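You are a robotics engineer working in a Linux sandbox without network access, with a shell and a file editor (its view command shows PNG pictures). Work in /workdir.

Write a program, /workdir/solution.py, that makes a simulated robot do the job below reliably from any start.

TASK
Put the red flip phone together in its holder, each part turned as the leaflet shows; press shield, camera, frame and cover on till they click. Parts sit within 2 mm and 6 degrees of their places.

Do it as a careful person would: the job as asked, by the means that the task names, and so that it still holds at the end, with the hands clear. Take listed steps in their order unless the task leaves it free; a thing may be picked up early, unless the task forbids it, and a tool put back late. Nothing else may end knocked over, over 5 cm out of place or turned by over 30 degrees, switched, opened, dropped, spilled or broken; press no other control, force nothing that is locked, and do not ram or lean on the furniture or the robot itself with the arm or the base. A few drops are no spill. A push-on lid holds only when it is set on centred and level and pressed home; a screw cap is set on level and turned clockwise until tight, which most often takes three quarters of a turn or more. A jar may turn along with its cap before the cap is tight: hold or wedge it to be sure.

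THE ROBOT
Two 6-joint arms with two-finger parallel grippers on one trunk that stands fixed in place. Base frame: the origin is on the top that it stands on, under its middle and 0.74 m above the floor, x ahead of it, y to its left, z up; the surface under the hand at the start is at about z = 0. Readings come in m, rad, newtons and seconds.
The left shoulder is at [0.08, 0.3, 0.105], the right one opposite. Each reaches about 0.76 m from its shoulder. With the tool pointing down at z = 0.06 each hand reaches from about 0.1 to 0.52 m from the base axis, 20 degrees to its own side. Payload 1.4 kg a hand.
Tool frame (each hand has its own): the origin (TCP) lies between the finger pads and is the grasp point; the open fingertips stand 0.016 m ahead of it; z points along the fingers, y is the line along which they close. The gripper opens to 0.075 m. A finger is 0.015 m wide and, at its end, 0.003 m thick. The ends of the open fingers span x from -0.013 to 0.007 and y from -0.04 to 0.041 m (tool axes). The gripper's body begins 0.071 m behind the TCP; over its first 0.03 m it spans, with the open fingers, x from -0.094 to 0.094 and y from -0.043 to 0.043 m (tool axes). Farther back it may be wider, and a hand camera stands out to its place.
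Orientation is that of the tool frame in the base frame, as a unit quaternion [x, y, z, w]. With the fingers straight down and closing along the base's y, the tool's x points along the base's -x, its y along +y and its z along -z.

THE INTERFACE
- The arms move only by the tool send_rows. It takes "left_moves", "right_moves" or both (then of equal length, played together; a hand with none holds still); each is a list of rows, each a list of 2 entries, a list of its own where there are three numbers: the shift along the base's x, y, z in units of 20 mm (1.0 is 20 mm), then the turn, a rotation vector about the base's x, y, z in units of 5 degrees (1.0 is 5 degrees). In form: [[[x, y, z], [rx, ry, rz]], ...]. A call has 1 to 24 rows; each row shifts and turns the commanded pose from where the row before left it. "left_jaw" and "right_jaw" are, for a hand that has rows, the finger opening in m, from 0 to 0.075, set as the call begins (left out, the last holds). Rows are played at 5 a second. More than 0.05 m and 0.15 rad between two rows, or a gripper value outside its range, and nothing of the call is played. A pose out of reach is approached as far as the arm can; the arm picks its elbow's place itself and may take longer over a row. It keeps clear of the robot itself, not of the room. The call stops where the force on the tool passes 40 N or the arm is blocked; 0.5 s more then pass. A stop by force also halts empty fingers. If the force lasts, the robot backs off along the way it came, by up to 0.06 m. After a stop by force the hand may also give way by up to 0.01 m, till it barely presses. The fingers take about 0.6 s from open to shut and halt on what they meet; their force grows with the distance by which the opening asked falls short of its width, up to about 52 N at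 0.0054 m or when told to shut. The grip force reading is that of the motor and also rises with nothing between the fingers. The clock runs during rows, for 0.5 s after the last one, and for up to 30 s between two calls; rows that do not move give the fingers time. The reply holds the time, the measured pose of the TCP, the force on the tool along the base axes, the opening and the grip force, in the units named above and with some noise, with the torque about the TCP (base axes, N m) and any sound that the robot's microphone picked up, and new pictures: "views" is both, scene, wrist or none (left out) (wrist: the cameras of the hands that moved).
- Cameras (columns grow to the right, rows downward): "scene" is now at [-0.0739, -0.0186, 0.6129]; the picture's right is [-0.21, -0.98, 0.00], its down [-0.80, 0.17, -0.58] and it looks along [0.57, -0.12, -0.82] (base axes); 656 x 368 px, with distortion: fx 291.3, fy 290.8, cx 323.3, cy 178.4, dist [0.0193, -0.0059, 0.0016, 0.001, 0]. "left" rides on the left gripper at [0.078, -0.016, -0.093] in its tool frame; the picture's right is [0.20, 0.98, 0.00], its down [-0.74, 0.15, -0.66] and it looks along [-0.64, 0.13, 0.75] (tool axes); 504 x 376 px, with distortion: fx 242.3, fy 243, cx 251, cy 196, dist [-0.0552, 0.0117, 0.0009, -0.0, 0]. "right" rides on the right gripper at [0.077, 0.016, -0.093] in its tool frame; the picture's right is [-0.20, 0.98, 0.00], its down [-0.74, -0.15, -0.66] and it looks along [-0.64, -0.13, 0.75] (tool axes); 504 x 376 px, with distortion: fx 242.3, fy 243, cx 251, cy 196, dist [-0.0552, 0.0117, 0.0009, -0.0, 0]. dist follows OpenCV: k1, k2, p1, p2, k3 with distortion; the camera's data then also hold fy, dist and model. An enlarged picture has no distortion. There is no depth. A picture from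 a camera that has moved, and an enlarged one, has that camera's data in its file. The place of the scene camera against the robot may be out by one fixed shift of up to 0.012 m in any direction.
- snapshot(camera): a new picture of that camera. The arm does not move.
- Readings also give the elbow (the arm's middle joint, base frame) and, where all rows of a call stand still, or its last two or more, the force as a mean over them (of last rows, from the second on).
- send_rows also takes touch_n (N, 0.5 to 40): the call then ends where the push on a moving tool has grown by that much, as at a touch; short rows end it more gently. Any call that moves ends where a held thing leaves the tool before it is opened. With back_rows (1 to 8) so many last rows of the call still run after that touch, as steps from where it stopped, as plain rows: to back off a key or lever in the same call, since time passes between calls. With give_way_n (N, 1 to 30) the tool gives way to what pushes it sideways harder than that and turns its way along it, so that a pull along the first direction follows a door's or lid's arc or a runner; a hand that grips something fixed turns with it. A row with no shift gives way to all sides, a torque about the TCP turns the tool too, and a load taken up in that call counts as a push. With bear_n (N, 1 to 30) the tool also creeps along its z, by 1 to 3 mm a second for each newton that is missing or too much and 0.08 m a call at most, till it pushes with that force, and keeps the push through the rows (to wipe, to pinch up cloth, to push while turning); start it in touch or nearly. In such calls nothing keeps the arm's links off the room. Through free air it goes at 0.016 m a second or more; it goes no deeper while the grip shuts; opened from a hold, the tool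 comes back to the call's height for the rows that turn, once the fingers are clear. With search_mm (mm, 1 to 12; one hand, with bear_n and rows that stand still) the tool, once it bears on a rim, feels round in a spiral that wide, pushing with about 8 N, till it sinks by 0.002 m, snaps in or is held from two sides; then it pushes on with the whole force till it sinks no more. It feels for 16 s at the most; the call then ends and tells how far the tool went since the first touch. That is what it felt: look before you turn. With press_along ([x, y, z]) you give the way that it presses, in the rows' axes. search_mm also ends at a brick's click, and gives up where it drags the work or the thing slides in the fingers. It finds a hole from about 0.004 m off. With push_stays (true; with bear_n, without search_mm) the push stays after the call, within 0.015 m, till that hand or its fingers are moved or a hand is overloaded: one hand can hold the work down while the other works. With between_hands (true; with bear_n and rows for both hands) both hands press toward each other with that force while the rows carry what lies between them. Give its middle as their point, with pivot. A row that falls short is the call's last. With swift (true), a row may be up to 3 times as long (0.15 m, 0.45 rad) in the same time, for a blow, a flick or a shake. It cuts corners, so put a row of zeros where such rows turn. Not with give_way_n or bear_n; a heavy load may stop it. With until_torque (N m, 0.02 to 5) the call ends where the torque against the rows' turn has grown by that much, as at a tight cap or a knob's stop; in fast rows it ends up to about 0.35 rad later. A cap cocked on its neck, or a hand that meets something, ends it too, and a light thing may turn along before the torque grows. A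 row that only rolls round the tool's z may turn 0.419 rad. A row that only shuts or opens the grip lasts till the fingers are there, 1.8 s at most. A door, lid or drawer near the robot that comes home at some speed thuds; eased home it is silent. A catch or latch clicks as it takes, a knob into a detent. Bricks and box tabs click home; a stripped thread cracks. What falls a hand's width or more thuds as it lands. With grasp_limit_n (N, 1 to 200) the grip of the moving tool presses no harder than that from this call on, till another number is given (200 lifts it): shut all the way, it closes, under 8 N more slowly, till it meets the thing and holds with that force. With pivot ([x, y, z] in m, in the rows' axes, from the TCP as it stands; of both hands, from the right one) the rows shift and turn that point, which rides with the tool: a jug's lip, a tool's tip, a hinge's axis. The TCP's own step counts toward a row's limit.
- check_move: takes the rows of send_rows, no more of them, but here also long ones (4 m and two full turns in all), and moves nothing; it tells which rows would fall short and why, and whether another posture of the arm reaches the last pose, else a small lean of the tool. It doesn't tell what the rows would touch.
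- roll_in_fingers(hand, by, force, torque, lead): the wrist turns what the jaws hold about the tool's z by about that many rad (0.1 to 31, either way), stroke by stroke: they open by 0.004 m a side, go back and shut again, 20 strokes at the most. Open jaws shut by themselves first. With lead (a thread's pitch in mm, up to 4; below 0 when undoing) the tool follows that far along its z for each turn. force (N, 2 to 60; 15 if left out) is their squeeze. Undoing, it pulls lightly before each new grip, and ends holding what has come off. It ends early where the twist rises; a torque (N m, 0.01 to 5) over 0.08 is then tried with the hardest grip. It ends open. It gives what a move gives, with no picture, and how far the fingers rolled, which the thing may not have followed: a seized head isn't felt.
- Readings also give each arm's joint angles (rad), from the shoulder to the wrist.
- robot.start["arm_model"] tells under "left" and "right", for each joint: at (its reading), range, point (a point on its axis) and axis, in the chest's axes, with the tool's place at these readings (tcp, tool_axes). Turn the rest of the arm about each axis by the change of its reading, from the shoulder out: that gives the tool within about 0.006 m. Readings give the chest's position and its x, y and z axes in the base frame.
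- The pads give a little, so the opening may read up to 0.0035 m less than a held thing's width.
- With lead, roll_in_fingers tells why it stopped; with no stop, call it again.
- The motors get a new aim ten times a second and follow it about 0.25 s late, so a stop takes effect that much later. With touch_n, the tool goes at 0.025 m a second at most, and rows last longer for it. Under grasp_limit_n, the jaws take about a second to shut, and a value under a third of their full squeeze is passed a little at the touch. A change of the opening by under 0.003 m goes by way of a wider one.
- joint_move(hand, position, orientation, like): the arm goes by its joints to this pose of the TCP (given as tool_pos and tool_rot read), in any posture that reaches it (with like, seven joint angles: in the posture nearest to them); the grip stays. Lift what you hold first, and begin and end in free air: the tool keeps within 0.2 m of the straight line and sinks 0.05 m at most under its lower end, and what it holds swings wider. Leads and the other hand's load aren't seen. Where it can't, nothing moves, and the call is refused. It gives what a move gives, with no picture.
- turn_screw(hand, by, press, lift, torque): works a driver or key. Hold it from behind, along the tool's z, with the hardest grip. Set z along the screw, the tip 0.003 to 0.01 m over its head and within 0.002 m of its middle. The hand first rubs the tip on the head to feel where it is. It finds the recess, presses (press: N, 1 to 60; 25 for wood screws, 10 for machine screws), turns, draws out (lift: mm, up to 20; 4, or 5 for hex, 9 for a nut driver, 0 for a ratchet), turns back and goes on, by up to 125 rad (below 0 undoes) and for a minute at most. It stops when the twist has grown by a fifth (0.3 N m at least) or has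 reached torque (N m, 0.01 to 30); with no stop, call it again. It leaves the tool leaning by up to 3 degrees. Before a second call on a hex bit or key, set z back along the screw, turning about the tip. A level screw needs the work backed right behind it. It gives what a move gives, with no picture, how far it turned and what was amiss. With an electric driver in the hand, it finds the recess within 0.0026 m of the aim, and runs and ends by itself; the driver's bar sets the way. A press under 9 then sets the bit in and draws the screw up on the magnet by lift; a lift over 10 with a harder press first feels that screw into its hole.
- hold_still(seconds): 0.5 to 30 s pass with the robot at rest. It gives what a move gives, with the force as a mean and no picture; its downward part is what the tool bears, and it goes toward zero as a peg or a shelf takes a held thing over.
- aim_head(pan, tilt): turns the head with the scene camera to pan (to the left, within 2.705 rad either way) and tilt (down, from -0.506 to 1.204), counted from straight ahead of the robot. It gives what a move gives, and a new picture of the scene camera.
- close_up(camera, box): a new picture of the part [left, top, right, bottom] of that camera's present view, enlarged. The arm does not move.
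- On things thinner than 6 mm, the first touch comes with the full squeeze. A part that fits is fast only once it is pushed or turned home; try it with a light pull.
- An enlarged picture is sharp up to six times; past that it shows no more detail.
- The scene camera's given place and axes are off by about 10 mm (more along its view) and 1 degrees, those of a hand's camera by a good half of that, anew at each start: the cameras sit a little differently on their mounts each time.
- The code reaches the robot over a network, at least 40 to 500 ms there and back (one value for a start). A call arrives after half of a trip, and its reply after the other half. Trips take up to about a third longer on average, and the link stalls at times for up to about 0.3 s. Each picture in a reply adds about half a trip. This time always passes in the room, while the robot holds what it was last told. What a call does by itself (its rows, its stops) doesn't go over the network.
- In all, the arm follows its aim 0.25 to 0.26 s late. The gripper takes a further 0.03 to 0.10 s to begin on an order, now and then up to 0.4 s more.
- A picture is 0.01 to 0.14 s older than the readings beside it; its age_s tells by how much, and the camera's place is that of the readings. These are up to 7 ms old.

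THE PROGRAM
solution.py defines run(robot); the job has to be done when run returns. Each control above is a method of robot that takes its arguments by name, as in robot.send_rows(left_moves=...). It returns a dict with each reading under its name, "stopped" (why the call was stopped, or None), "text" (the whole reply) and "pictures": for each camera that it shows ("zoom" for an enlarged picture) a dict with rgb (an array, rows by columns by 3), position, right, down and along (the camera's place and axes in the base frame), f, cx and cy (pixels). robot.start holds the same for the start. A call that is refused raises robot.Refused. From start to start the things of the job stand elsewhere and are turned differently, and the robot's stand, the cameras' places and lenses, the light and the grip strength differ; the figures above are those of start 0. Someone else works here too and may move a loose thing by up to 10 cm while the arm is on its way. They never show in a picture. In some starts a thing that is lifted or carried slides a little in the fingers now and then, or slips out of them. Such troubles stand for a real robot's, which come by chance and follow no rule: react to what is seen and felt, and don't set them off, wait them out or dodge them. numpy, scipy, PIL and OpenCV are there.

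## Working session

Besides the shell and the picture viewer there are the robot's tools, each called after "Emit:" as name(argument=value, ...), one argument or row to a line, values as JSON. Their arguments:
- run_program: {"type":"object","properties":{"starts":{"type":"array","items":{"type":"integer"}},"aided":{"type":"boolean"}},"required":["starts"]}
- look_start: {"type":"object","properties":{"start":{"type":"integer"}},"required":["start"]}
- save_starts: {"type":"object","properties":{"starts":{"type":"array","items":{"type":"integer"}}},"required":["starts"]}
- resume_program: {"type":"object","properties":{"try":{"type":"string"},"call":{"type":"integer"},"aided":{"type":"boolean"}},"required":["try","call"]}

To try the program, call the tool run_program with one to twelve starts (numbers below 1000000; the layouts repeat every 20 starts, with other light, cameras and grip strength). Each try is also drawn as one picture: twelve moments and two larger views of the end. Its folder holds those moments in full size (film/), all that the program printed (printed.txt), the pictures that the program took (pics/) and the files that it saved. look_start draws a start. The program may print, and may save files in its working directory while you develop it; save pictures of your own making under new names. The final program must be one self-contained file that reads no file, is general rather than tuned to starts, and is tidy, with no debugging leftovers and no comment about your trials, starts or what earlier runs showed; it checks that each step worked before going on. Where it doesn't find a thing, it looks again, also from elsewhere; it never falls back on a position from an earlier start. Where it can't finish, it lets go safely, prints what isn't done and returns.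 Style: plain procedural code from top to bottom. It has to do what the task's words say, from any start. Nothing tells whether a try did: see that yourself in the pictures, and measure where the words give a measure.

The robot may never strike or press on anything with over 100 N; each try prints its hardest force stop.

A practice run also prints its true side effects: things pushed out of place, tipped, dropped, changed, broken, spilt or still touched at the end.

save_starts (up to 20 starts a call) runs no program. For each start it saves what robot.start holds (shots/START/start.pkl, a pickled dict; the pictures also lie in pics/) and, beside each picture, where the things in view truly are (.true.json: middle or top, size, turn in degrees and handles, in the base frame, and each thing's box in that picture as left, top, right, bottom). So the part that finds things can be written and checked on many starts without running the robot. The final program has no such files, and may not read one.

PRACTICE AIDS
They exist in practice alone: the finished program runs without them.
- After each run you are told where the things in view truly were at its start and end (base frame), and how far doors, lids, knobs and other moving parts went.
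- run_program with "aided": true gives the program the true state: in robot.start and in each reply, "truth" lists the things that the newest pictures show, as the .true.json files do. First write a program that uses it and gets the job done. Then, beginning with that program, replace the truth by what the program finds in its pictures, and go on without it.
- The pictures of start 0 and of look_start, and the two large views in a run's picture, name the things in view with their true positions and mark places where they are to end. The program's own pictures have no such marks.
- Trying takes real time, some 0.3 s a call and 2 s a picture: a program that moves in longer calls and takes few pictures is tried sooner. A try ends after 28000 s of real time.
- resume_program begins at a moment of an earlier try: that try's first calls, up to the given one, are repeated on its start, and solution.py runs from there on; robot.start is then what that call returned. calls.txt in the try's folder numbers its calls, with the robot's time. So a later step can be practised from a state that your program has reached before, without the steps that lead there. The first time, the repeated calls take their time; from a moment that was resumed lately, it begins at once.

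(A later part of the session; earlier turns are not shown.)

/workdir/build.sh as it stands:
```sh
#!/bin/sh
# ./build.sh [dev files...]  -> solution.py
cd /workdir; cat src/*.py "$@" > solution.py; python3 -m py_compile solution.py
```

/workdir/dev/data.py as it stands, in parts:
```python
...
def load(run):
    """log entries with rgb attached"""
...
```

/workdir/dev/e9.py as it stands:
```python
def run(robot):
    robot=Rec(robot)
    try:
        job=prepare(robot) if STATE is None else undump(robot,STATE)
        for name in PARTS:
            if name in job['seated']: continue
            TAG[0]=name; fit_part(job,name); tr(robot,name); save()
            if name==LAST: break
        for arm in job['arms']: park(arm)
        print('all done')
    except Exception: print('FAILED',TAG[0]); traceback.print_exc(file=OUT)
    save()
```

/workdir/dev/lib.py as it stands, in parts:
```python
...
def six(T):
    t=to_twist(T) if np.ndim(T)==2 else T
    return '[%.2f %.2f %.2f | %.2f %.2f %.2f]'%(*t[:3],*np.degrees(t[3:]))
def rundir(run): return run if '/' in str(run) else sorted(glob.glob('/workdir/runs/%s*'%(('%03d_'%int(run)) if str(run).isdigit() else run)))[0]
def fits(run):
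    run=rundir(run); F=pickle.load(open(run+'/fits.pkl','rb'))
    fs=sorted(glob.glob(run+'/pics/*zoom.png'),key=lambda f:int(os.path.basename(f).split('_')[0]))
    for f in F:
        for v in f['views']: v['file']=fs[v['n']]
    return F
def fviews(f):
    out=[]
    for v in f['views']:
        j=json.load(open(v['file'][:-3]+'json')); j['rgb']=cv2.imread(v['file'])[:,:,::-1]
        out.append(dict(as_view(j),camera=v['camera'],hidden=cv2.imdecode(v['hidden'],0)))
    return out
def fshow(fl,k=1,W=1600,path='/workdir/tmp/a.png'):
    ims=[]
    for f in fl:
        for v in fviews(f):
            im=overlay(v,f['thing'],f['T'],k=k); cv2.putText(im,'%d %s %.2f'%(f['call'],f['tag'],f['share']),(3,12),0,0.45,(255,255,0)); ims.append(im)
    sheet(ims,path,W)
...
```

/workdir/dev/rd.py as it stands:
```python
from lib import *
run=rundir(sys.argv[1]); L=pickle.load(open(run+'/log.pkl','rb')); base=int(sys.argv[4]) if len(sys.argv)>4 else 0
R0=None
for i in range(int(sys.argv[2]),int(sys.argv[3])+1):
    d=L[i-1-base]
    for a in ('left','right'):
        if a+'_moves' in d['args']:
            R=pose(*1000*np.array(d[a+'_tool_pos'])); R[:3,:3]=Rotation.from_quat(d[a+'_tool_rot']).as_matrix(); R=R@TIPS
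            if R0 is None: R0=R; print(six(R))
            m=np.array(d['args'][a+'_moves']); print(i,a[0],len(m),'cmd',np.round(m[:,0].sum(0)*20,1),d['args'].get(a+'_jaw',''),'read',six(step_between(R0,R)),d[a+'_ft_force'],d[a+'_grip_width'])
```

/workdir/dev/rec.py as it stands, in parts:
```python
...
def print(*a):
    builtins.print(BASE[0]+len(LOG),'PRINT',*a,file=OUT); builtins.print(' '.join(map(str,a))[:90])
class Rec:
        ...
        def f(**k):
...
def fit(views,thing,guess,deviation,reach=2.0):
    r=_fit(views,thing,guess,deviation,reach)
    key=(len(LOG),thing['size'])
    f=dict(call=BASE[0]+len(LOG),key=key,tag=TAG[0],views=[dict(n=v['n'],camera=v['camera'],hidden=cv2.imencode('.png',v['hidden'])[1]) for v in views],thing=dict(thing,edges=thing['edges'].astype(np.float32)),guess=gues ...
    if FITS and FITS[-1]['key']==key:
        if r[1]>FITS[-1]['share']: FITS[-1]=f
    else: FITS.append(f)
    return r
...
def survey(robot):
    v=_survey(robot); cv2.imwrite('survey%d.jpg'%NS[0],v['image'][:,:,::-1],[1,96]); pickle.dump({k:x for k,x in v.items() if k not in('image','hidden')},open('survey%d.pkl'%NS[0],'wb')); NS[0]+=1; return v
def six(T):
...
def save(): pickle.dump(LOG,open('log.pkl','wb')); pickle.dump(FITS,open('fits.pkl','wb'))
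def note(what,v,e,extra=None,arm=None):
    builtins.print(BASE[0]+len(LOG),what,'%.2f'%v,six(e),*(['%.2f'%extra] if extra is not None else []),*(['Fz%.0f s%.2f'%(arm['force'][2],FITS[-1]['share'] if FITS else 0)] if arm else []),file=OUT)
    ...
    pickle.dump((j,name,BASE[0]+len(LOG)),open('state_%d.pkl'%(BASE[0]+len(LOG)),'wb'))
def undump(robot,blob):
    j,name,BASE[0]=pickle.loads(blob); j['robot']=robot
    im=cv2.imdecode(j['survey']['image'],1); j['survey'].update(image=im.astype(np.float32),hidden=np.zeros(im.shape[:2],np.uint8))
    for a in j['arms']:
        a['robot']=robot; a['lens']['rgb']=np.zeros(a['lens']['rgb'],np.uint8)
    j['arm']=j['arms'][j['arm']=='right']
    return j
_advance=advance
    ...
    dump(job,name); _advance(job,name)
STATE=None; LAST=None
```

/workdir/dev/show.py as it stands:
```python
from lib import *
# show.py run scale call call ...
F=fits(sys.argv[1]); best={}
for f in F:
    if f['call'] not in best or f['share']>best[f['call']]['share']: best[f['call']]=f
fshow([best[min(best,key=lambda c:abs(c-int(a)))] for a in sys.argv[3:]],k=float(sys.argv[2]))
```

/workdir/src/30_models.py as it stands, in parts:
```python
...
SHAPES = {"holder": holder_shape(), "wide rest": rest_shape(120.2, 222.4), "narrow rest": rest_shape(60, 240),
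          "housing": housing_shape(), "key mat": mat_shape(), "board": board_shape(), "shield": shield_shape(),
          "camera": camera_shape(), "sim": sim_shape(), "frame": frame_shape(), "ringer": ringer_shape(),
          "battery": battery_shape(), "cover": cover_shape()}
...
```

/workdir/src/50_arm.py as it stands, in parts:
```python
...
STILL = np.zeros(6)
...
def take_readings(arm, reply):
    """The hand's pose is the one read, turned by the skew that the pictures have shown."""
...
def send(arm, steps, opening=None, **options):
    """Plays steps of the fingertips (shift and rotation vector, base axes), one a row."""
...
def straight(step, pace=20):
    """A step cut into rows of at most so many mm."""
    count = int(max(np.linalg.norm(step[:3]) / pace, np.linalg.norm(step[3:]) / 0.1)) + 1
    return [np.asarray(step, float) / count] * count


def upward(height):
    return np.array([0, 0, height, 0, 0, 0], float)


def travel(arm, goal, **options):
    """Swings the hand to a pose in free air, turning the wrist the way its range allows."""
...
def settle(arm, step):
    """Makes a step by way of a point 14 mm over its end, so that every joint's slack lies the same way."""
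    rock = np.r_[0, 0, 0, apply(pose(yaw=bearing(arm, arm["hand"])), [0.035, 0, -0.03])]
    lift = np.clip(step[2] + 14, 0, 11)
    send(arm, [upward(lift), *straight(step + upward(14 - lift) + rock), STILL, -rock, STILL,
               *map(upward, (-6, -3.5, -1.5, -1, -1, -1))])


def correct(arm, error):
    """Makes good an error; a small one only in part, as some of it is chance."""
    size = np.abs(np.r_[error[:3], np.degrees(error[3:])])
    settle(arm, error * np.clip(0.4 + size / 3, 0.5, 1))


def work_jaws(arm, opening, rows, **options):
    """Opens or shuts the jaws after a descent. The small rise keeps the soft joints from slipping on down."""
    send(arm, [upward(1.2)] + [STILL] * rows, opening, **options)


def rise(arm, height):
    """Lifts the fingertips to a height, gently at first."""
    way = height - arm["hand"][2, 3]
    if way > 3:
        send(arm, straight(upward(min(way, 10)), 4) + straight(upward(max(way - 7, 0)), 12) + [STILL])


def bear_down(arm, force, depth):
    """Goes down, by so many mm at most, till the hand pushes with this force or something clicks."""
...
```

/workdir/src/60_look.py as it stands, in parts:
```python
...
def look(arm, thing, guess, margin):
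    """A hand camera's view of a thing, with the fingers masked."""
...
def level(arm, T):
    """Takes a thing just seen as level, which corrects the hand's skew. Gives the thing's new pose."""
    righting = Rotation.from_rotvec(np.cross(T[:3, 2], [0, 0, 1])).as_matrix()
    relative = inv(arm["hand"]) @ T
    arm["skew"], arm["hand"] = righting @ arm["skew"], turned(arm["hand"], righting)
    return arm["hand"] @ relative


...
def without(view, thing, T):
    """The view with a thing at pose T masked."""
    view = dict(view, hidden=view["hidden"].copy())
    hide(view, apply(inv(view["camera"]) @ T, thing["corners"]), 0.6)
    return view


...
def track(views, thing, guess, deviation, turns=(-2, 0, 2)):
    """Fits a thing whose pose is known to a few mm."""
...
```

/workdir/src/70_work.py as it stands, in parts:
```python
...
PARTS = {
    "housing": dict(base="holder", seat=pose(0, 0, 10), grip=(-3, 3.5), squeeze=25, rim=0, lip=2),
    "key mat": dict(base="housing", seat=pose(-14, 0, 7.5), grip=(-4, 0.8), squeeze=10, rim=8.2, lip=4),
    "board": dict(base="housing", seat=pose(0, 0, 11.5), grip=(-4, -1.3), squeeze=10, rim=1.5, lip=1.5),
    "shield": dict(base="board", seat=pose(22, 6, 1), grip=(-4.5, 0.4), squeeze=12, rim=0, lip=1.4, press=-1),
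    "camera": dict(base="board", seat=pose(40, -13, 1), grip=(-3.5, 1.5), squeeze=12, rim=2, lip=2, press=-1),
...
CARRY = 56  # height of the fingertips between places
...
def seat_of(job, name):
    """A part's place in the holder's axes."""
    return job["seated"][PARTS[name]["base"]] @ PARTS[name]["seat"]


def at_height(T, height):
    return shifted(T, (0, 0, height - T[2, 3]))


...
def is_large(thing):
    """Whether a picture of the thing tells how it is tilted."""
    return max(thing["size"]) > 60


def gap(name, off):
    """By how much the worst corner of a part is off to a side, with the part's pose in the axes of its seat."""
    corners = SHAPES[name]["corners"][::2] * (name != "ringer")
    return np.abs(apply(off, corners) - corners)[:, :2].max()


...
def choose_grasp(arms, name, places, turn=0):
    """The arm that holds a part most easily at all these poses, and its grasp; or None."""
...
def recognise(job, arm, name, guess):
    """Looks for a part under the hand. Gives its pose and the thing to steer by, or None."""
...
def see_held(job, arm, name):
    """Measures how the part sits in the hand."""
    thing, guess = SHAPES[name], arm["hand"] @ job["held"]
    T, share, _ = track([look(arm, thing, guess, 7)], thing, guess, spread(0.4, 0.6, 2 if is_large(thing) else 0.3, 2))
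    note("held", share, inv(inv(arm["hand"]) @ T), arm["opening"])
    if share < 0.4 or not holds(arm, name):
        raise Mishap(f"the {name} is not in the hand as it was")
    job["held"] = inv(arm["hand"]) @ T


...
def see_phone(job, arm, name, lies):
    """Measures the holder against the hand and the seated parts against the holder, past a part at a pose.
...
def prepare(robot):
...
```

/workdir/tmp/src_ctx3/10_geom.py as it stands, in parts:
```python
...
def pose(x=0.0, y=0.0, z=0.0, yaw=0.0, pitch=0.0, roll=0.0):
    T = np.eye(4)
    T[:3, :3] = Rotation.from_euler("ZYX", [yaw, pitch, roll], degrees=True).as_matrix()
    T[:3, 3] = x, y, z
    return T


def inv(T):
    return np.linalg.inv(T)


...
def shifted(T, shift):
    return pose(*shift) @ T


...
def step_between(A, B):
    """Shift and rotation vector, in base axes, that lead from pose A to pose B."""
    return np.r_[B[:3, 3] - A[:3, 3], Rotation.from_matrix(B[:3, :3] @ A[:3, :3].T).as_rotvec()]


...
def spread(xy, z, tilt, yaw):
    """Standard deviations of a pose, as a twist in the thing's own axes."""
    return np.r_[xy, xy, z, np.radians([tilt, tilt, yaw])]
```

```bash
cd /workdir/dev && python3 show.py 020_start9 0.95 187 197 214 289; python3 rd.py 020_start9 169 172;  python3 rd.py 020_start9 183 191; python3 rd.py 020_start9 265 268; python3 rd.py 020_start9 279 292
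```

```text
[450.59 -143.30 15.71 | 2.41 -4.83 -14.59]
169 r 11 cmd [  0.1  -0.5 -10.6]  read [0.00 0.00 0.00 | 0.00 0.00 0.00] [4.6, 1.6, 0.3] 0.0413
171 r 6 cmd [0.  0.  1.2] 0.0 read [1.39 -0.91 0.10 | -0.05 -0.34 0.11] [-2.3, -0.4, -0.4] 0.0221
172 r 7 cmd [ 0.   0.  43.2]  read [1.86 0.18 41.29 | -0.08 -0.57 0.22] [0.6, -1.1, -1.7] 0.0221
[388.80 -5.79 27.83 | 3.90 -5.16 -5.39]
183 r 11 cmd [  0.   -0.1 -11.2]  read [0.00 0.00 0.00 | 0.00 0.00 0.00] [3.5, 2.4, 1.0] 0.0221
186 r 11 cmd [-1.8 -0.1  0.5]  read [-1.56 0.64 0.72 | 0.89 -0.17 0.49] [4.7, 4.0, 1.9] 0.0221
189 r 1 cmd [ 0.   0.  -0.5]  read [-1.46 0.74 0.62 | 0.89 -0.17 0.49] [4.4, 3.2, 1.0] 0.0221
190 r 4 cmd [0.  0.  1.2] 0.029 read [-1.13 0.94 0.92 | 0.88 -0.29 0.60] [-2.6, -2.7, -2.5] 0.0291
191 r 6 cmd [ 0.   0.  30.3]  read [-0.03 2.86 31.23 | 1.31 -0.66 0.73] [-3.2, -2.0, -1.6] 0.0291
[445.14 -191.19 15.21 | 2.18 -5.40 -14.25]
265 r 11 cmd [ 0.4  0.4 -1.5]  read [0.00 0.00 0.00 | 0.00 0.00 0.00] [-0.1, -0.2, 2.2] 0.0288
267 r 6 cmd [0.  0.  1.2] 0.0 read [1.76 -0.01 0.40 | -0.03 -0.23 0.11] [-0.4, -0.2, 0.7] 0.0106
268 r 7 cmd [ 0.   0.  43.4]  read [0.30 -0.70 38.00 | -0.01 -0.00 0.11] [1.3, 1.2, -2.4] 0.0106
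[411.89 -25.24 31.43 | 4.01 -5.28 -1.49]
279 r 12 cmd [ -0.4  -0.  -10.1]  read [0.00 0.00 0.00 | 0.00 0.00 0.00] [5.9, 3.7, 0.6] 0.0102
282 r 11 cmd [-0.4  1.   0. ]  read [-1.11 1.11 0.50 | 0.06 -0.04 1.15] [3.7, 2.7, 1.8] 0.0102
285 r 11 cmd [-0.  -0.2 -1.8]  read [0.14 0.95 1.10 | 0.23 -0.31 2.30] [0.4, -0.4, 1.4] 0.0102
288 r 11 cmd [-1.  -0.  -2.9]  read [-1.65 1.03 -3.40 | 0.15 0.05 1.73] [7.0, 4.4, 5.0] 0.0102
291 r 4 cmd [0.  0.  1.2] 0.017 read [-0.02 1.29 -2.50 | 0.03 -0.40 1.71] [-6.6, -4.6, -1.9] 0.017
292 r 6 cmd [ 0.   0.  30.1]  read [1.14 1.56 27.40 | 0.26 -0.64 1.71] [-7.2, -4.7, -2.0] 0.017
```

View /workdir/tmp/a.png

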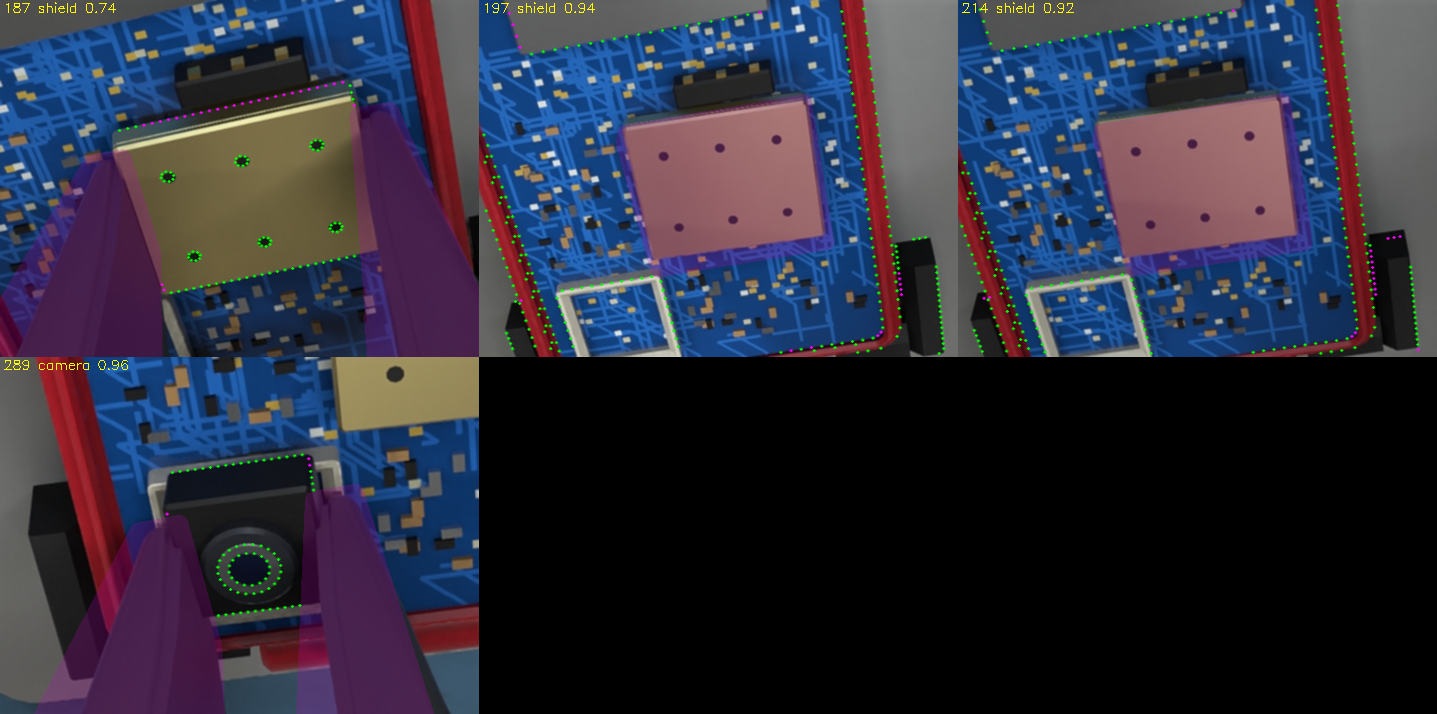

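```bash
cd /workdir && cat > dev/e12.py <<'E'
def run(robot):
    robot=Rec(robot)
    try:
        job=prepare(robot); arm=job['arms'][1]
        for name in ('ringer','battery','sim','shield','camera'):
            TAG[0]=name; thing=SHAPES[name]; W=thing['size'][1]; guess=job['places'][name]
            grasp=choose_grasp([arm],name,[guess])[1]
            rise(arm,CARRY); travel(arm,at_height(guess@grasp,CARRY),opening=W+18)
            T,ground=recognise(job,arm,name,guess); P=np.eye(4)
            def measure(tag):
                nonlocal T
                T,share,_=track([without(look(arm,thing,T,30),thing,T)],ground,T,spread(5,5,1,2)); T=level(arm,T)
                v=look(arm,thing,T@P if tag!='lift' else arm['hand']@held,8)
                a,sa,_=track([v],thing,T@P,spread(3,0.02,0.02,3))
                g=T@P if tag!='lift' else arm['hand']@held
                b,sb,_=max((track([v],thing,shifted(g,(0,0,z)),spread(3,3,3,3)) for z in (0,3)),key=lambda r:r[1])
                note(name+' '+tag+' hand-in-rest',share,inv(T)@arm['hand'],arm['opening'],arm)
                if tag!='lift': note('     plane',sa,inv(a)@arm['hand'])
                note('     size ',sb,inv(b)@arm['hand'])
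                return a
            for variant in 'ABC':
                for k in range(7):
                    error=step_between(arm['hand'],T@P@pose(z=10 if k==0 else 0)@grasp)
                    if k>1 and np.abs(error[:3]).max()<0.9: break
                    correct(arm,error); v=look(arm,thing,T,30); T=level(arm,track([without(v,thing,T)],ground,T,spread(5,5,1,2))[0])
                    if k==0: P=inv(T)@track([dict(v,camera=arm['hand']@arm['eye'])],thing,T@P,spread(3,0.02,0.02,3 if name!='ringer' else .01),[0])[0]
                held=inv(arm['hand'])@measure(variant+' pre'); h0=arm['hand']
                if variant=='A': work_jaws(arm,0,5,grasp_limit_n=12)
                if variant=='B': send(arm,[STILL]*4,W-1.8,grasp_limit_n=200)
                if variant=='C': send(arm,[STILL]*6,W-3,grasp_limit_n=6)
                note('  moved',0,step_between(h0,arm['hand']))
                measure(variant+' shut'); h1=arm['hand']
                send(arm,straight(upward(14),4)+[STILL]); measure('lift')
                for k in range(4):
                    e=step_between(arm['hand'],shifted(h1,(0,0,1.5 if k==0 else 0))); e[3:]=0
                    if k>1 and np.abs(e[:3]).max()<1: break
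                    correct(arm,e)
                send(arm,[STILL]*3,W+18); send(arm,straight(upward(14),4))
    except Exception: print('FAILED',TAG[0]); traceback.print_exc(file=OUT)
    save()
E
sed -i "s/cv2.imwrite('survey%d.jpg'%NS\[0\],v\['image'\]\[:,:,::-1\]/cv2.imwrite('survey%d.jpg'%NS[0],v['image'][:,:,::-1].astype(np.uint8)/" dev/rec.py; ./build.sh dev/rec.py dev/e12.py
```

```text
(no output)
```

Emit:
run_program(
  starts=[13,9,0],
)

```text
start 13: the program ran to its end; ended at 478 s after 344 calls; force stops 0; side effects: none; picture: runs/021_start13/film.png
truly, at the start (base frame, m): flip phone housing middle [0.288, -0.138, 0.007], turned -70.0 degrees; key mat middle [0.305, 0.186, 0.015], turned -84.0 degrees; circuit board middle [0.296, 0.266, 0.015], turned -84.0 degrees; sim card middle [0.425, -0.191, 0.013], turned -90.0 degrees; ringer middle [0.426, -0.241, 0.015], turned -90.0 degrees; flat battery middle [0.426, -0.3, 0.016], turned -90.0 degrees; shield can middle [0.424, -0.098, 0.014], turned -90.0 degrees; camera module middle [0.425, -0.146, 0.016], turned -90.0 degrees; middle frame middle [0.214, 0.041, 0.005], turned -162.0 degrees; battery cover middle [0.287, 0.349, 0.015], turned -84.0 degrees; narrow parts rest middle [0.425, -0.202, 0.007], turned -90.0 degrees; wide parts rest middle [0.296, 0.266, 0.007], turned -84.0 degrees; case hood middle [0.41, 0.565, 0.04], turned -90.0 degrees; leaflet middle [0.622, 0.016, 0.133], turned -89.0 degrees; board rest middle [0.46, 0.675, 0.007], turned -90.0 degrees; contact plate middle [0.35, 0.685, 0.007], turned -90.0 degrees
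truly, at the end (base frame, m): flip phone housing middle [0.288, -0.138, 0.007], turned -70.0 degrees; key mat middle [0.305, 0.186, 0.015], turned -84.0 degrees; circuit board middle [0.296, 0.266, 0.015], turned -84.0 degrees; sim card middle [0.426, -0.188, 0.012], turned -106.0 degrees; ringer middle [0.427, -0.245, 0.015], turned -90.0 degrees; flat battery middle [0.426, -0.302, 0.016], turned -90.0 degrees; shield can middle [0.424, -0.101, 0.014], turned -90.0 degrees; camera module middle [0.425, -0.15, 0.016], turned -94.0 degrees; middle frame middle [0.214, 0.041, 0.005], turned -162.0 degrees; battery cover middle [0.287, 0.349, 0.015], turned -84.0 degrees; narrow parts rest middle [0.425, -0.204, 0.007], turned -90.0 degrees; wide parts rest middle [0.296, 0.266, 0.007], turned -84.0 degrees; leaflet middle [0.622, 0.016, 0.133], turned -89.0 degrees; case hood middle [0.41, 0.565, 0.04], turned -90.0 degrees; usb board middle [0.46, 0.675, 0.02], turned -90.0 degrees; board rest middle [0.46, 0.675, 0.007], turned -90.0 degrees

start 9: the program ran to its end; ended at 210 s after 141 calls; force stops 0; side effects: none; picture: runs/021_start9/film.png
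truly, at the start (base frame, m): flip phone housing middle [0.228, -0.077, 0.007], turned -72.0 degrees; key mat middle [0.368, 0.145, 0.015], turned -64.0 degrees; circuit board middle [0.332, 0.217, 0.015], turned -64.0 degrees; sim card middle [0.434, -0.24, 0.013], turned -100.0 degrees; ringer middle [0.425, -0.289, 0.015], turned -100.0 degrees; flat battery middle [0.414, -0.347, 0.016], turned -100.0 degrees; shield can middle [0.451, -0.148, 0.014], turned -100.0 degrees; camera module middle [0.442, -0.195, 0.016], turned -100.0 degrees; middle frame middle [0.249, -0.214, 0.005], turned -104.0 degrees; battery cover middle [0.295, 0.292, 0.015], turned -64.0 degrees; narrow parts rest middle [0.432, -0.25, 0.007], turned -100.0 degrees; wide parts rest middle [0.332, 0.217, 0.007], turned -64.0 degrees; case hood middle [0.41, 0.515, 0.04], turned -90.0 degrees; leaflet middle [0.617, -0.047, 0.133], turned -90.0 degrees; contact plate middle [0.35, 0.635, 0.007], turned -90.0 degrees
truly, at the end (base frame, m): flip phone housing middle [0.228, -0.077, 0.007], turned -72.0 degrees; key mat middle [0.368, 0.145, 0.015], turned -64.0 degrees; circuit board middle [0.332, 0.217, 0.015], turned -64.0 degrees; sim card middle [0.43, -0.248, 0.009], turned -100.0 degrees; ringer middle [0.425, -0.29, 0.015], turned -100.0 degrees; flat battery middle [0.412, -0.348, 0.016], turned -99.0 degrees; shield can middle [0.451, -0.148, 0.014], turned -100.0 degrees; camera module middle [0.442, -0.195, 0.016], turned -100.0 degrees; middle frame middle [0.249, -0.214, 0.005], turned -104.0 degrees; battery cover middle [0.295, 0.292, 0.015], turned -64.0 degrees; narrow parts rest middle [0.432, -0.25, 0.007], turned -100.0 degrees; wide parts rest middle [0.332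, 0.217, 0.007], turned -64.0 degrees; case hood middle [0.41, 0.515, 0.04], turned -90.0 degrees; leaflet middle [0.617, -0.047, 0.133], turned -90.0 degrees; contact plate middle [0.35, 0.635, 0.007], turned -90.0 degrees; usb board middle [0.46, 0.625, 0.02], turned -90.0 degrees
FAILED sim

start 0: the program ran to its end; ended at 437 s after 311 calls; force stops 0; side effects: none; picture: runs/021_start0/film.png
truly, at the start (base frame, m): flip phone housing middle [0.221, 0.077, 0.007], turned 175.0 degrees; key mat middle [0.397, 0.161, 0.015], turned -99.0 degrees; circuit board middle [0.41, 0.24, 0.015], turned -99.0 degrees; sim card middle [0.376, -0.192, 0.013], turned -89.0 degrees; ringer middle [0.377, -0.242, 0.015], turned -89.0 degrees; flat battery middle [0.378, -0.301, 0.016], turned -89.0 degrees; shield can middle [0.374, -0.099, 0.014], turned -89.0 degrees; camera module middle [0.375, -0.147, 0.016], turned -89.0 degrees; middle frame middle [0.123, -0.116, 0.005], turned 134.0 degrees; battery cover middle [0.423, 0.323, 0.015], turned -99.0 degrees; wide parts rest middle [0.41, 0.24, 0.007], turned -99.0 degrees; narrow parts rest middle [0.376, -0.203, 0.007], turned -89.0 degrees; case hood middle [0.41, 0.565, 0.04], turned -90.0 degrees; leaflet middle [0.621, 0.039, 0.133], turned -89.0 degrees; board rest middle [0.46, 0.675, 0.007], turned -90.0 degrees
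truly, at the end (base frame, m): flip phone housing middle [0.221, 0.077, 0.007], turned 175.0 degrees; key mat middle [0.397, 0.161, 0.015], turned -99.0 degrees; circuit board middle [0.41, 0.24, 0.015], turned -99.0 degrees; sim card middle [0.378, -0.195, 0.013], turned -89.0 degrees; ringer middle [0.377, -0.244, 0.015], turned -89.0 degrees; flat battery middle [0.378, -0.303, 0.016], turned -89.0 degrees; shield can middle [0.376, -0.102, 0.014], turned -88.0 degrees; camera module middle [0.377, -0.162, 0.007], turned 99.0 degrees; middle frame middle [0.123, -0.116, 0.005], turned 134.0 degrees; battery cover middle [0.423, 0.323, 0.015], turned -99.0 degrees; narrow parts rest middle [0.376, -0.204, 0.007], turned -89.0 degrees; wide parts rest middle [0.41, 0.24, 0.007], turned -99.0 degrees; case hood middle [0.41, 0.565, 0.04], turned -90.0 degrees; leaflet middle [0.621, 0.039, 0.133], turned -89.0 degrees; contact plate middle [0.35, 0.685, 0.007], turned -90.0 degrees; usb board middle [0.46, 0.675, 0.02], turned -90.0 degrees
```

```bash
cd /workdir/dev && cat > g2.py <<'E'
import re,sys,numpy as np
def vals(l): return [float(x) for x in re.findall(r'-?\d+\.\d+',l)]
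for s in (13,9,0):
    Ls=[l for l in open('/workdir/runs/021_start%d/out.txt'%s) if '!' not in l]
    for i,l in enumerate(Ls):
        if ' pre ' in l and i+8<len(Ls) and 'lift' in Ls[i+7]:
            V=[vals(m) for m in Ls[i:i+9]]; f=lambda v:'%5.1f %4.1f %4.1f'%tuple(v[1:4])
            print(s,l.split()[0],l.split()[1][:4],l.split()[2],'pre',f(V[1]),'sz%4.1f'%V[2][3],'|mv',f(V[3]),'|shut',f(V[5]),'sz%4.1f'%V[6][3],'w%.1f'%V[4][7],'|lift',f(V[8]),'p%5.1f'%(V[8][5]-V[1][5]),'%.2f'%V[8][0])
E
python3 g2.py; grep '!' ../runs/021_*/out.txt | cut -c1-150
```

```text
13 27 ring A pre  -2.2  0.0  0.1 sz 0.3 |mv   2.2 -1.1  0.4 |shut  -0.1  0.1  0.3 sz 0.5 w18.9 |lift  -0.3  0.1  0.5 p  0.2 1.00
13 45 ring B pre  -2.2  0.1  1.5 sz 1.8 |mv   0.2 -0.0 -0.5 |shut  -2.2  0.0  1.3 sz 1.5 w19.1 |lift  -2.4  0.1  1.5 p  0.4 1.00
13 63 ring C pre  -2.9  0.3 -0.6 sz-0.3 |mv   0.7 -0.8 -0.8 |shut  -2.4  0.1 -0.6 sz-0.6 w19.1 |lift  -2.4  0.0 -0.6 p  0.2 1.00
13 84 batt A pre  -3.0 -0.8  1.8 sz 7.7 |mv   0.3 -0.1  0.1 |shut  -3.7 -0.4  1.7 sz 7.2 w28.1 |lift   1.4 -0.6  0.1 p -1.6 0.55
13 106 batt B pre  -3.6 -0.3  1.4 sz 7.5 |mv   0.4  0.0 -0.1 |shut  -3.7 -0.3  1.3 sz 7.3 w32.8 |lift   3.4 -4.9  2.0 p -2.1 0.65
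13 130 batt C pre  -4.1 -0.4  2.4 sz 8.6 |mv   0.5 -0.8 -0.4 |shut  -4.3 -0.5  2.3 sz 8.1 w30.7 |lift   3.4 -4.9  3.7 p -1.7 0.62
13 153 sim A pre  -3.0  1.6 -1.2 sz 0.7 |mv  -0.2  0.0 -2.3 |shut  -4.6 -0.2 -4.0 sz-3.2 w14.3 |lift  -5.5  0.2 -3.0 p  2.8 1.00
13 180 sim B pre  -3.3  0.8 -2.0 sz 0.1 |mv   0.0 -1.0  0.5 |shut  -5.5  0.4 -1.5 sz-0.4 w14.1 |lift  -5.6  0.8  8.0 p  2.7 1.00
13 205 sim C pre  -3.9 -0.3 -0.9 sz 1.3 |mv   0.2 -0.5 -1.0 |shut -11.1  4.0 -1.7 sz-2.2 w11.5 |lift   3.7  1.5 -1.8 p -2.2 0.36
13 230 shie A pre  -4.8 -0.0  0.5 sz 0.7 |mv   2.0  0.2  1.6 |shut  -3.0  0.1  1.6 sz 2.4 w22.1 |lift  -3.9  0.6  2.8 p -0.3 0.96
13 250 shie B pre  -4.3  0.1  1.1 sz 1.6 |mv  -0.3  0.1 -1.4 |shut  -4.5  0.1 -0.2 sz-0.4 w22.3 |lift  -5.3  0.4  0.8 p -0.0 0.96
13 267 shie C pre  -4.2 -0.5  0.4 sz 0.4 |mv   1.0  0.2 -1.4 |shut  -4.1  0.3 -1.2 sz-1.7 w22.5 |lift  -4.3  0.3 -0.9 p -0.7 0.98
13 296 came A pre  -7.3 -0.3  2.9 sz-2.0 |mv   1.0  1.4  0.0 |shut  -7.5  2.0  2.9 sz-3.5 w10.1 |lift  -4.2  0.5 -0.9 p -0.8 1.00
13 316 came B pre  -4.3  0.1  0.8 sz-2.7 |mv   0.4  0.6 -1.2 |shut  -5.4  1.9 -1.0 sz-9.3 w10.1 |lift  -2.2  0.4 -4.4 p -1.7 1.00
13 334 came C pre  -5.0 -0.8  2.5 sz-1.5 |mv   1.4  1.0 -0.5 |shut  -0.1  1.2 -1.4 sz-3.7 w10.7 |lift  -0.3  0.5 -1.3 p -1.1 0.96
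9 25 ring A pre  -3.6  0.4  0.3 sz 0.6 |mv   1.6 -1.0  0.7 |shut  -2.4  0.1  0.7 sz 1.0 w18.9 |lift  -2.6  0.1  1.0 p  0.3 1.00
9 41 ring B pre  -2.3  0.1  0.1 sz 0.3 |mv   0.2  0.4 -0.3 |shut  -2.6  0.1  0.1 sz-0.0 w19.2 |lift  -2.6  0.0  0.0 p  0.4 1.00
9 57 ring C pre  -2.4 -0.2  0.2 sz 0.4 |mv  -0.1  0.3 -0.9 |shut  -3.0  0.0 -0.2 sz-0.5 w19.2 |lift  -2.8  0.2 -0.5 p  0.4 1.00
9 81 batt A pre  -4.0 -1.8  2.2 sz 2.1 |mv   1.5 -0.5 -0.2 |shut  -2.5 -0.0  1.8 sz 1.6 w33.3 |lift  -2.1 -0.0  1.6 p  0.8 0.96
9 99 batt B pre  -5.1  0.2  2.6 sz 2.5 |mv  -0.2  0.1 -0.6 |shut  -5.3  0.0  2.5 sz 2.2 w33.3 |lift  -4.7 -0.0  2.1 p  0.7 0.97
9 116 batt C pre  -4.7 -0.6  1.5 sz 1.5 |mv  -0.3 -0.0 -0.8 |shut  -5.5  1.4  1.2 sz 0.8 w33.6 |lift  -4.9  0.1  0.8 p  0.7 0.96
0 28 ring A pre  -2.3  0.3  0.9 sz 1.1 |mv   1.8  0.2 -0.1 |shut  -1.0  0.5  0.4 sz 0.1 w19.0 |lift  -0.8  0.0  0.1 p  0.3 1.00
0 44 ring B pre  -2.8  0.0  0.8 sz 1.0 |mv  -0.4 -0.5 -1.0 |shut  -3.3  0.1 -0.1 sz 0.1 w19.3 |lift  -3.5  0.0  0.1 p  0.3 1.00
0 60 ring C pre  -2.4 -0.6  0.8 sz 1.1 |mv   0.4 -0.8 -1.7 |shut  -3.1  0.1 -1.1 sz-1.7 w19.0 |lift  -2.6  0.5 -1.7 p  0.7 1.00
0 79 batt A pre  -3.5  0.0  2.1 sz 3.0 |mv  -0.7 -0.3 -1.4 |shut  -4.6  0.2  0.1 sz 0.8 w33.5 |lift  -5.0  0.3  0.8 p  1.0 0.83
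0 97 batt B pre  -4.4 -0.0  2.9 sz 3.7 |mv  -0.1  0.2 -0.5 |shut  -4.5  0.1  2.5 sz 3.0 w33.2 |lift  -4.8  0.1  3.1 p  0.6 0.86
0 113 batt C pre  -3.5  0.4  1.3 sz 2.2 |mv   1.6  0.1 -1.1 |shut  -2.0  0.1  0.6 sz 1.3 w33.6 |lift  -4.3  0.4  2.1 p -2.3 0.92
0 132 sim A pre  -3.8 -0.1 -1.1 sz-0.2 |mv  -0.2 -0.8 -1.2 |shut  -4.5  0.1 -2.4 sz-2.9 w14.3 |lift  -4.8  0.4 -2.3 p  1.5 1.00
0 148 sim B pre  -3.4  0.5 -1.2 sz-0.4 |mv   0.0 -1.1 -0.7 |shut  -3.6  0.0 -2.0 sz-1.2 w14.3 |lift  -4.2  0.1 -1.3 p  1.3 0.97
0 164 sim C pre  -4.0 -0.6 -1.5 sz-0.6 |mv   0.6 -0.1 -1.6 |shut  -5.5 -0.1 -3.3 sz-3.9 w14.6 |lift  -5.6  0.4 -3.7 p  1.9 1.00
0 183 shie A pre  -4.3 -0.8  0.5 sz 0.1 |mv  -0.3 -1.5 -1.2 |shut  -5.1  0.1 -1.4 sz-1.4 w22.3 |lift  -5.4  0.3 -0.9 p -0.9 0.96
0 201 shie B pre  -4.0  0.1  0.1 sz-0.1 |mv   0.8 -0.0 -1.2 |shut  -3.9  0.1 -0.9 sz-0.8 w22.3 |lift  -4.4  0.3 -0.2 p  1.8 0.88
0 220 shie C pre  -4.6 -0.1  0.4 sz 0.3 |mv   1.1 -0.9 -1.8 |shut  -4.0  0.1 -1.5 sz-1.4 w22.4 |lift  -4.7  0.5 -0.5 p -0.5 0.96
0 249 came A pre   2.4  0.9  5.4 sz 0.3 |mv   1.4  1.0 -0.4 |shut   6.9  1.2  1.6 sz-1.3 w0.0 |lift   8.7  0.2  8.3 p -0.1 1.00
0 275 came B pre  -2.3 -0.3  0.9 sz-2.3 |mv   0.4  0.5 -1.3 |shut  -2.8  1.9  0.1 sz-5.4 w10.4 |lift  -1.2  0.5 -2.3 p  0.8 1.00
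0 301 came C pre  -3.0  0.8  0.4 sz-3.0 |mv   0.5  0.2 -1.5 |shut  -2.4  1.1 11.8 sz15.3 w11.1 |lift -12.9 -3.5 -2.7 p -0.0 0.69
../runs/021_start9/out.txt:141    ! send_rows ['stopped in row 3 (right hand): the held thing left the tool; the commanded pose is now the measured on
```

```bash
cd /workdir/dev && cat > r1.py <<'E'
from lib import *
def state(run,call):
    run=rundir(run); n=max(n for n in [int(f.split('_')[-1][:-4]) for f in glob.glob(run+'/state_*.pkl')] if n<=call)
    return pickle.load(open(run+'/state_%d.pkl'%n,'rb'))[0]
if __name__=='__main__':
  out=[]
  for run,name,calls in (('020_start13','ringer',(461,463,466,489)),('020_start13','camera',(217,219,222,230)),('020_start9','shield',(168,170,173,187)),('020_start9','camera',(264,266,269,289)),('020_start9','sim',(324,327))):
    F=fits(run); eye=state(run,100)['arms'][1]['eye']
    for c in calls:
        f=[f for f in F if f['call']==c][-1]; v=fviews(f); hand=v[0]['camera']@inv(eye)
        ray=v[0]['camera'][:3,3]-f['T'][:3,3]; ray/=ray[2]
        T,s,_=max((fit(v,SHAPES[name],shifted(f['T'],ray*z)@pose(x,pitch=p),spread(5,5,10,3),1.4) for z in (0,3,6) for p in (-10,0,10) for x in (-1,0,1)),key=lambda r:r[1])
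        print(run[4:],name,c,'was %.2f'%f['share'],six(inv(f['T'])@hand),'free %.2f'%s,six(inv(T)@hand)); out.append(dict(f,thing=SHAPES[name],T=T,share=s))
  fshow([out[i] for i in (1,2,5,6,9,10)],k=0.9,W=1400)
E
python3 r1.py
```

```text
start13 ringer 461 was 0.99 [-2.10 0.82 2.65 | 0.43 -12.11 -0.74] free 0.97 [-2.38 0.88 2.94 | 0.10 -11.75 -0.74]
start13 ringer 463 was 0.98 [-2.41 -0.11 0.19 | -0.10 -12.00 -0.05] free 0.95 [-2.77 -0.06 0.54 | -0.41 -11.62 -0.04]
start13 ringer 466 was 0.54 [-7.66 0.40 0.39 | 0.25 -11.97 1.93] free 1.00 [-3.90 0.85 -3.03 | 9.28 -11.07 1.75]
start13 ringer 489 was 0.53 [-7.88 0.21 0.66 | 1.64 -11.85 3.79] free 0.93 [-3.80 0.78 -3.12 | 9.33 -11.07 2.29]
start13 camera 217 was 0.94 [-2.62 1.45 4.71 | 0.25 -8.08 0.14] free 0.96 [-5.42 1.95 7.84 | 3.43 -7.58 1.86]
start13 camera 219 was 0.90 [-2.38 0.01 1.53 | 0.12 -8.17 -0.06] free 0.96 [-5.09 0.66 4.35 | 3.10 -8.05 1.53]
start13 camera 222 was 1.00 [-6.83 1.03 0.98 | 0.07 -7.94 -0.93] free 1.00 [-6.28 0.72 0.42 | -0.38 -7.06 -0.25]
start13 camera 230 was 0.98 [-6.33 0.81 0.47 | 0.14 -7.58 -0.17] free 0.96 [-6.33 0.77 0.49 | -0.09 -7.09 -0.03]
start9 shield 168 was 0.90 [-5.03 0.68 10.99 | -0.32 -3.75 -1.01] free 0.98 [-5.57 0.85 11.32 | -0.68 -5.45 -1.20]
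start9 shield 170 was 0.86 [-5.99 -0.14 0.46 | -0.04 -3.95 -0.47] free 0.98 [-6.91 0.20 1.63 | -0.73 -4.64 -0.89]
start9 shield 173 was 0.79 [-6.45 0.68 0.60 | 0.11 -4.33 -2.59] free 1.00 [-6.25 0.27 0.26 | 3.78 -4.94 -0.03]
start9 shield 187 was 0.74 [-6.74 0.39 0.81 | 1.85 -4.80 -0.94] free 0.75 [-7.05 0.34 1.12 | 3.83 -5.02 0.06]
start9 camera 264 was 0.95 [-4.01 -0.74 3.11 | 0.24 -4.03 -0.33] free 0.99 [-5.40 -0.54 4.76 | 0.53 -4.24 -0.03]
start9 camera 266 was 0.94 [-2.92 0.49 1.15 | 0.08 -4.21 -0.14] free 0.99 [-4.46 0.77 3.01 | 0.76 -4.25 0.26]
start9 camera 269 was 0.90 [-3.01 0.13 2.10 | 0.06 -4.30 -7.97] free 0.99 [-3.27 0.22 2.47 | 4.69 -4.25 -5.65]
start9 camera 289 was 0.96 [-3.27 0.51 2.86 | 0.34 -4.27 3.38] free 0.96 [-3.40 0.50 3.04 | -3.12 -3.73 1.03]
start9 sim 324 was 0.95 [-4.22 0.59 -1.31 | -0.08 -4.45 0.07] free 0.92 [-4.62 0.64 -0.79 | -0.57 -3.73 -0.22]
start9 sim 327 was 0.96 [-5.51 0.29 -2.03 | -0.04 -3.74 2.18] free 1.00 [-5.04 -0.15 -2.68 | -3.44 -3.69 -0.00]
```

View /workdir/tmp/a.png

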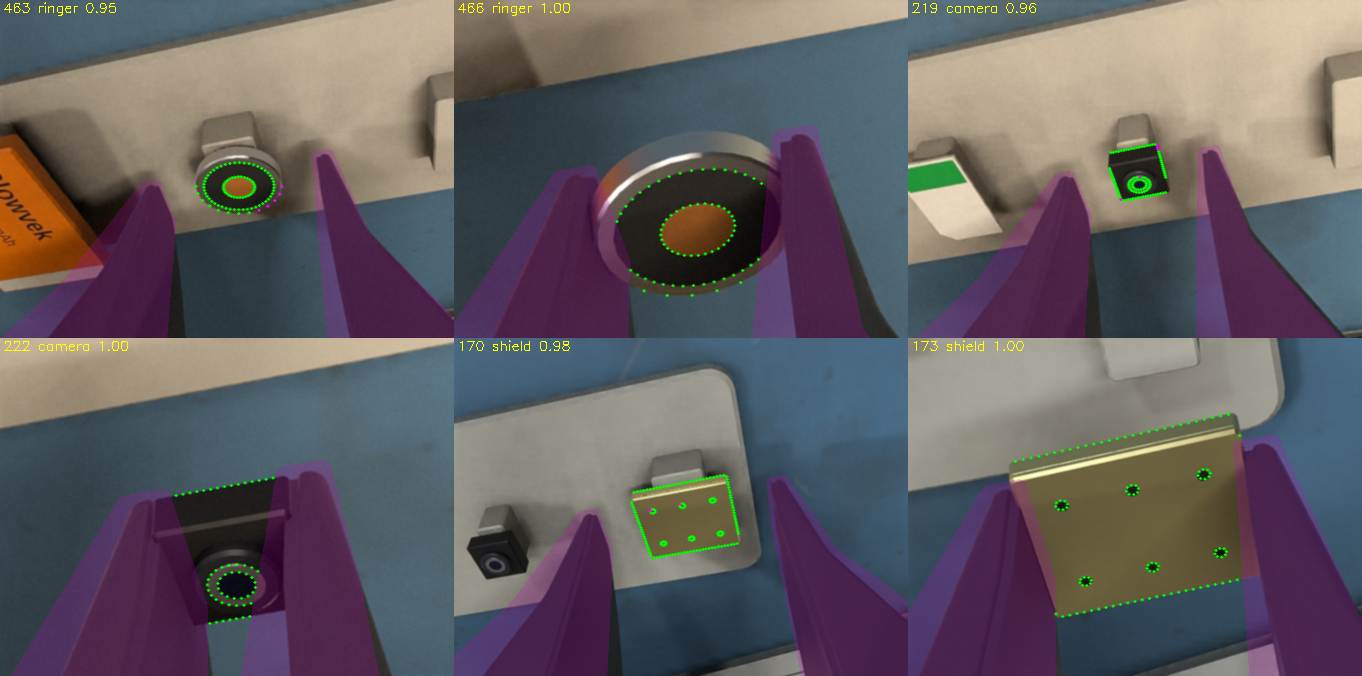

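```bash
cd /workdir
cat > dev/states.py <<'E'
import sys,pickle,base64,zlib,glob,numpy as np,cv2
S={}
for a in sys.argv[1:]:
    run,call=a.split(':'); run=glob.glob('/workdir/runs/'+run+'*')[0]; call=int(call)
    j,name,n=pickle.load(open('%s/state_%d.pkl'%(run,call),'rb'))
    if name not in('housing','frame'): j['survey']['image']=cv2.imencode('.jpg',np.zeros((8,8,3),np.uint8))[1]
    t=[float(l.split()[1]) for l in open(run+'/calls.txt') if l.split()[0]==str(call)][0]
    S[t]=base64.b64encode(zlib.compress(pickle.dumps((j,name,n)))).decode(); print(a,name,'held' if j['held'] is not None else '',t)
open('/workdir/tmp/states.py','w').write('STATES=%r\n'%S)
E
python3 - <<'E'
s=open('/workdir/dev/rec.py').read()
s=s.replace("def undump(robot,blob):\n","def undump(robot):\n    import base64,zlib\n    r=robot.r.hold_still(seconds=0.5); blob=zlib.decompress(base64.b64decode(STATES[min(STATES,key=lambda t:abs(t+1-r['clock']))]))\n").replace("STATE=None","STATES=None").replace("a['robot']=robot;","a['robot']=robot; take_readings(a,r);").replace("    j['arm']=j['arms'][j['arm']=='right']\n","    j['arm']=j['arms'][j['arm']=='right']; BASE[0]+=1\n")
open('/workdir/dev/rec.py','w').write(s)
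s=open('/workdir/dev/e9.py').read().replace("if STATE is None else undump(robot,STATE)","if STATES is None else undump(robot)"); open('/workdir/dev/e9.py','w').write(s)
s=open('/workdir/src/70_work.py').read()
s=s.replace("spread(0.4, 0.6, 2 if is_large(thing) else 0.3, 2)","spread(0.4, 2, 4, 3)"); open('/workdir/src/70_work.py','w').write(s)
E
ls runs/020_start9/state_* | sed 's/.*state_//;s/.pkl//' | sort -n | tr '\n' ' '; echo;  ls runs/020_start13/state_* | sed 's/.*state_//;s/.pkl//' | sort -n | tr '\n' ' '; echo
cat > dev/e13.py <<'E'
def run(robot):
    robot=Rec(robot)
    try:
        job=undump(robot); arm=job['arm']; name=[n for n in PARTS if n not in job['seated']][0]; TAG[0]=name; part=PARTS[name]
        rng=np.random.default_rng(1)
        travel(arm, at_height(arm["holder"] @ seat_of(job, name) @ inv(job["held"]), CARRY))
        def see(tag):
            see_held(job,arm,name); seat=see_phone(job,arm,name,arm['hand']@job['held']); off=inv(seat)@arm['hand']@job['held']; note(tag,robot.last['clock'],off,gap(name,off),arm); return seat,off
        for k in range(8):
            a=k*2.4; d=1.6*np.array([np.cos(a),np.sin(a)])
            for h in (13,part['lip']+6,part['lip']+2.5)[k>0:]:
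                seat,off=see('  at'); settle(arm,step_between(arm['hand'],seat@pose(*d,h)@inv(job['held'])))
            see('start')
            try:
                if k%2==0: send(arm,[STILL]*3,bear_n=6,search_mm=6)
                else:
                    bear_down(arm,3,7); see('bear')
                    t=np.arange(25)*np.pi/4; r=np.interp(np.arange(25),[0,2,22,24],[0,2.5,5.5,0]); p=np.c_[r*np.cos(t),r*np.sin(t),np.zeros((25,4))]
                    send(arm,np.diff(p,axis=0))
            except Mishap as m: print(m)
            see('END '+('search' if k%2==0 else 'wiggle'))
            send(arm,straight(upward(10),3))
    except Exception: print('FAILED',TAG[0]); traceback.print_exc(file=OUT)
    save()
E
```

```text
17 38 53 78 84 96 117 123 138 155 161 173 191 228 255 269 292 315 327 374 396 413 434 442 453 500 506 519 542 548 558 561 589 618 647 676 707 736 764 793 821 849 877 908 936 
17 37 58 64 75 101 107 116 142 148 163 186 210 222 275 315 321 332 358 382 414 426 447 454 466 492 533 627 663 676 805 825 931 942 959 965 975 992 
```

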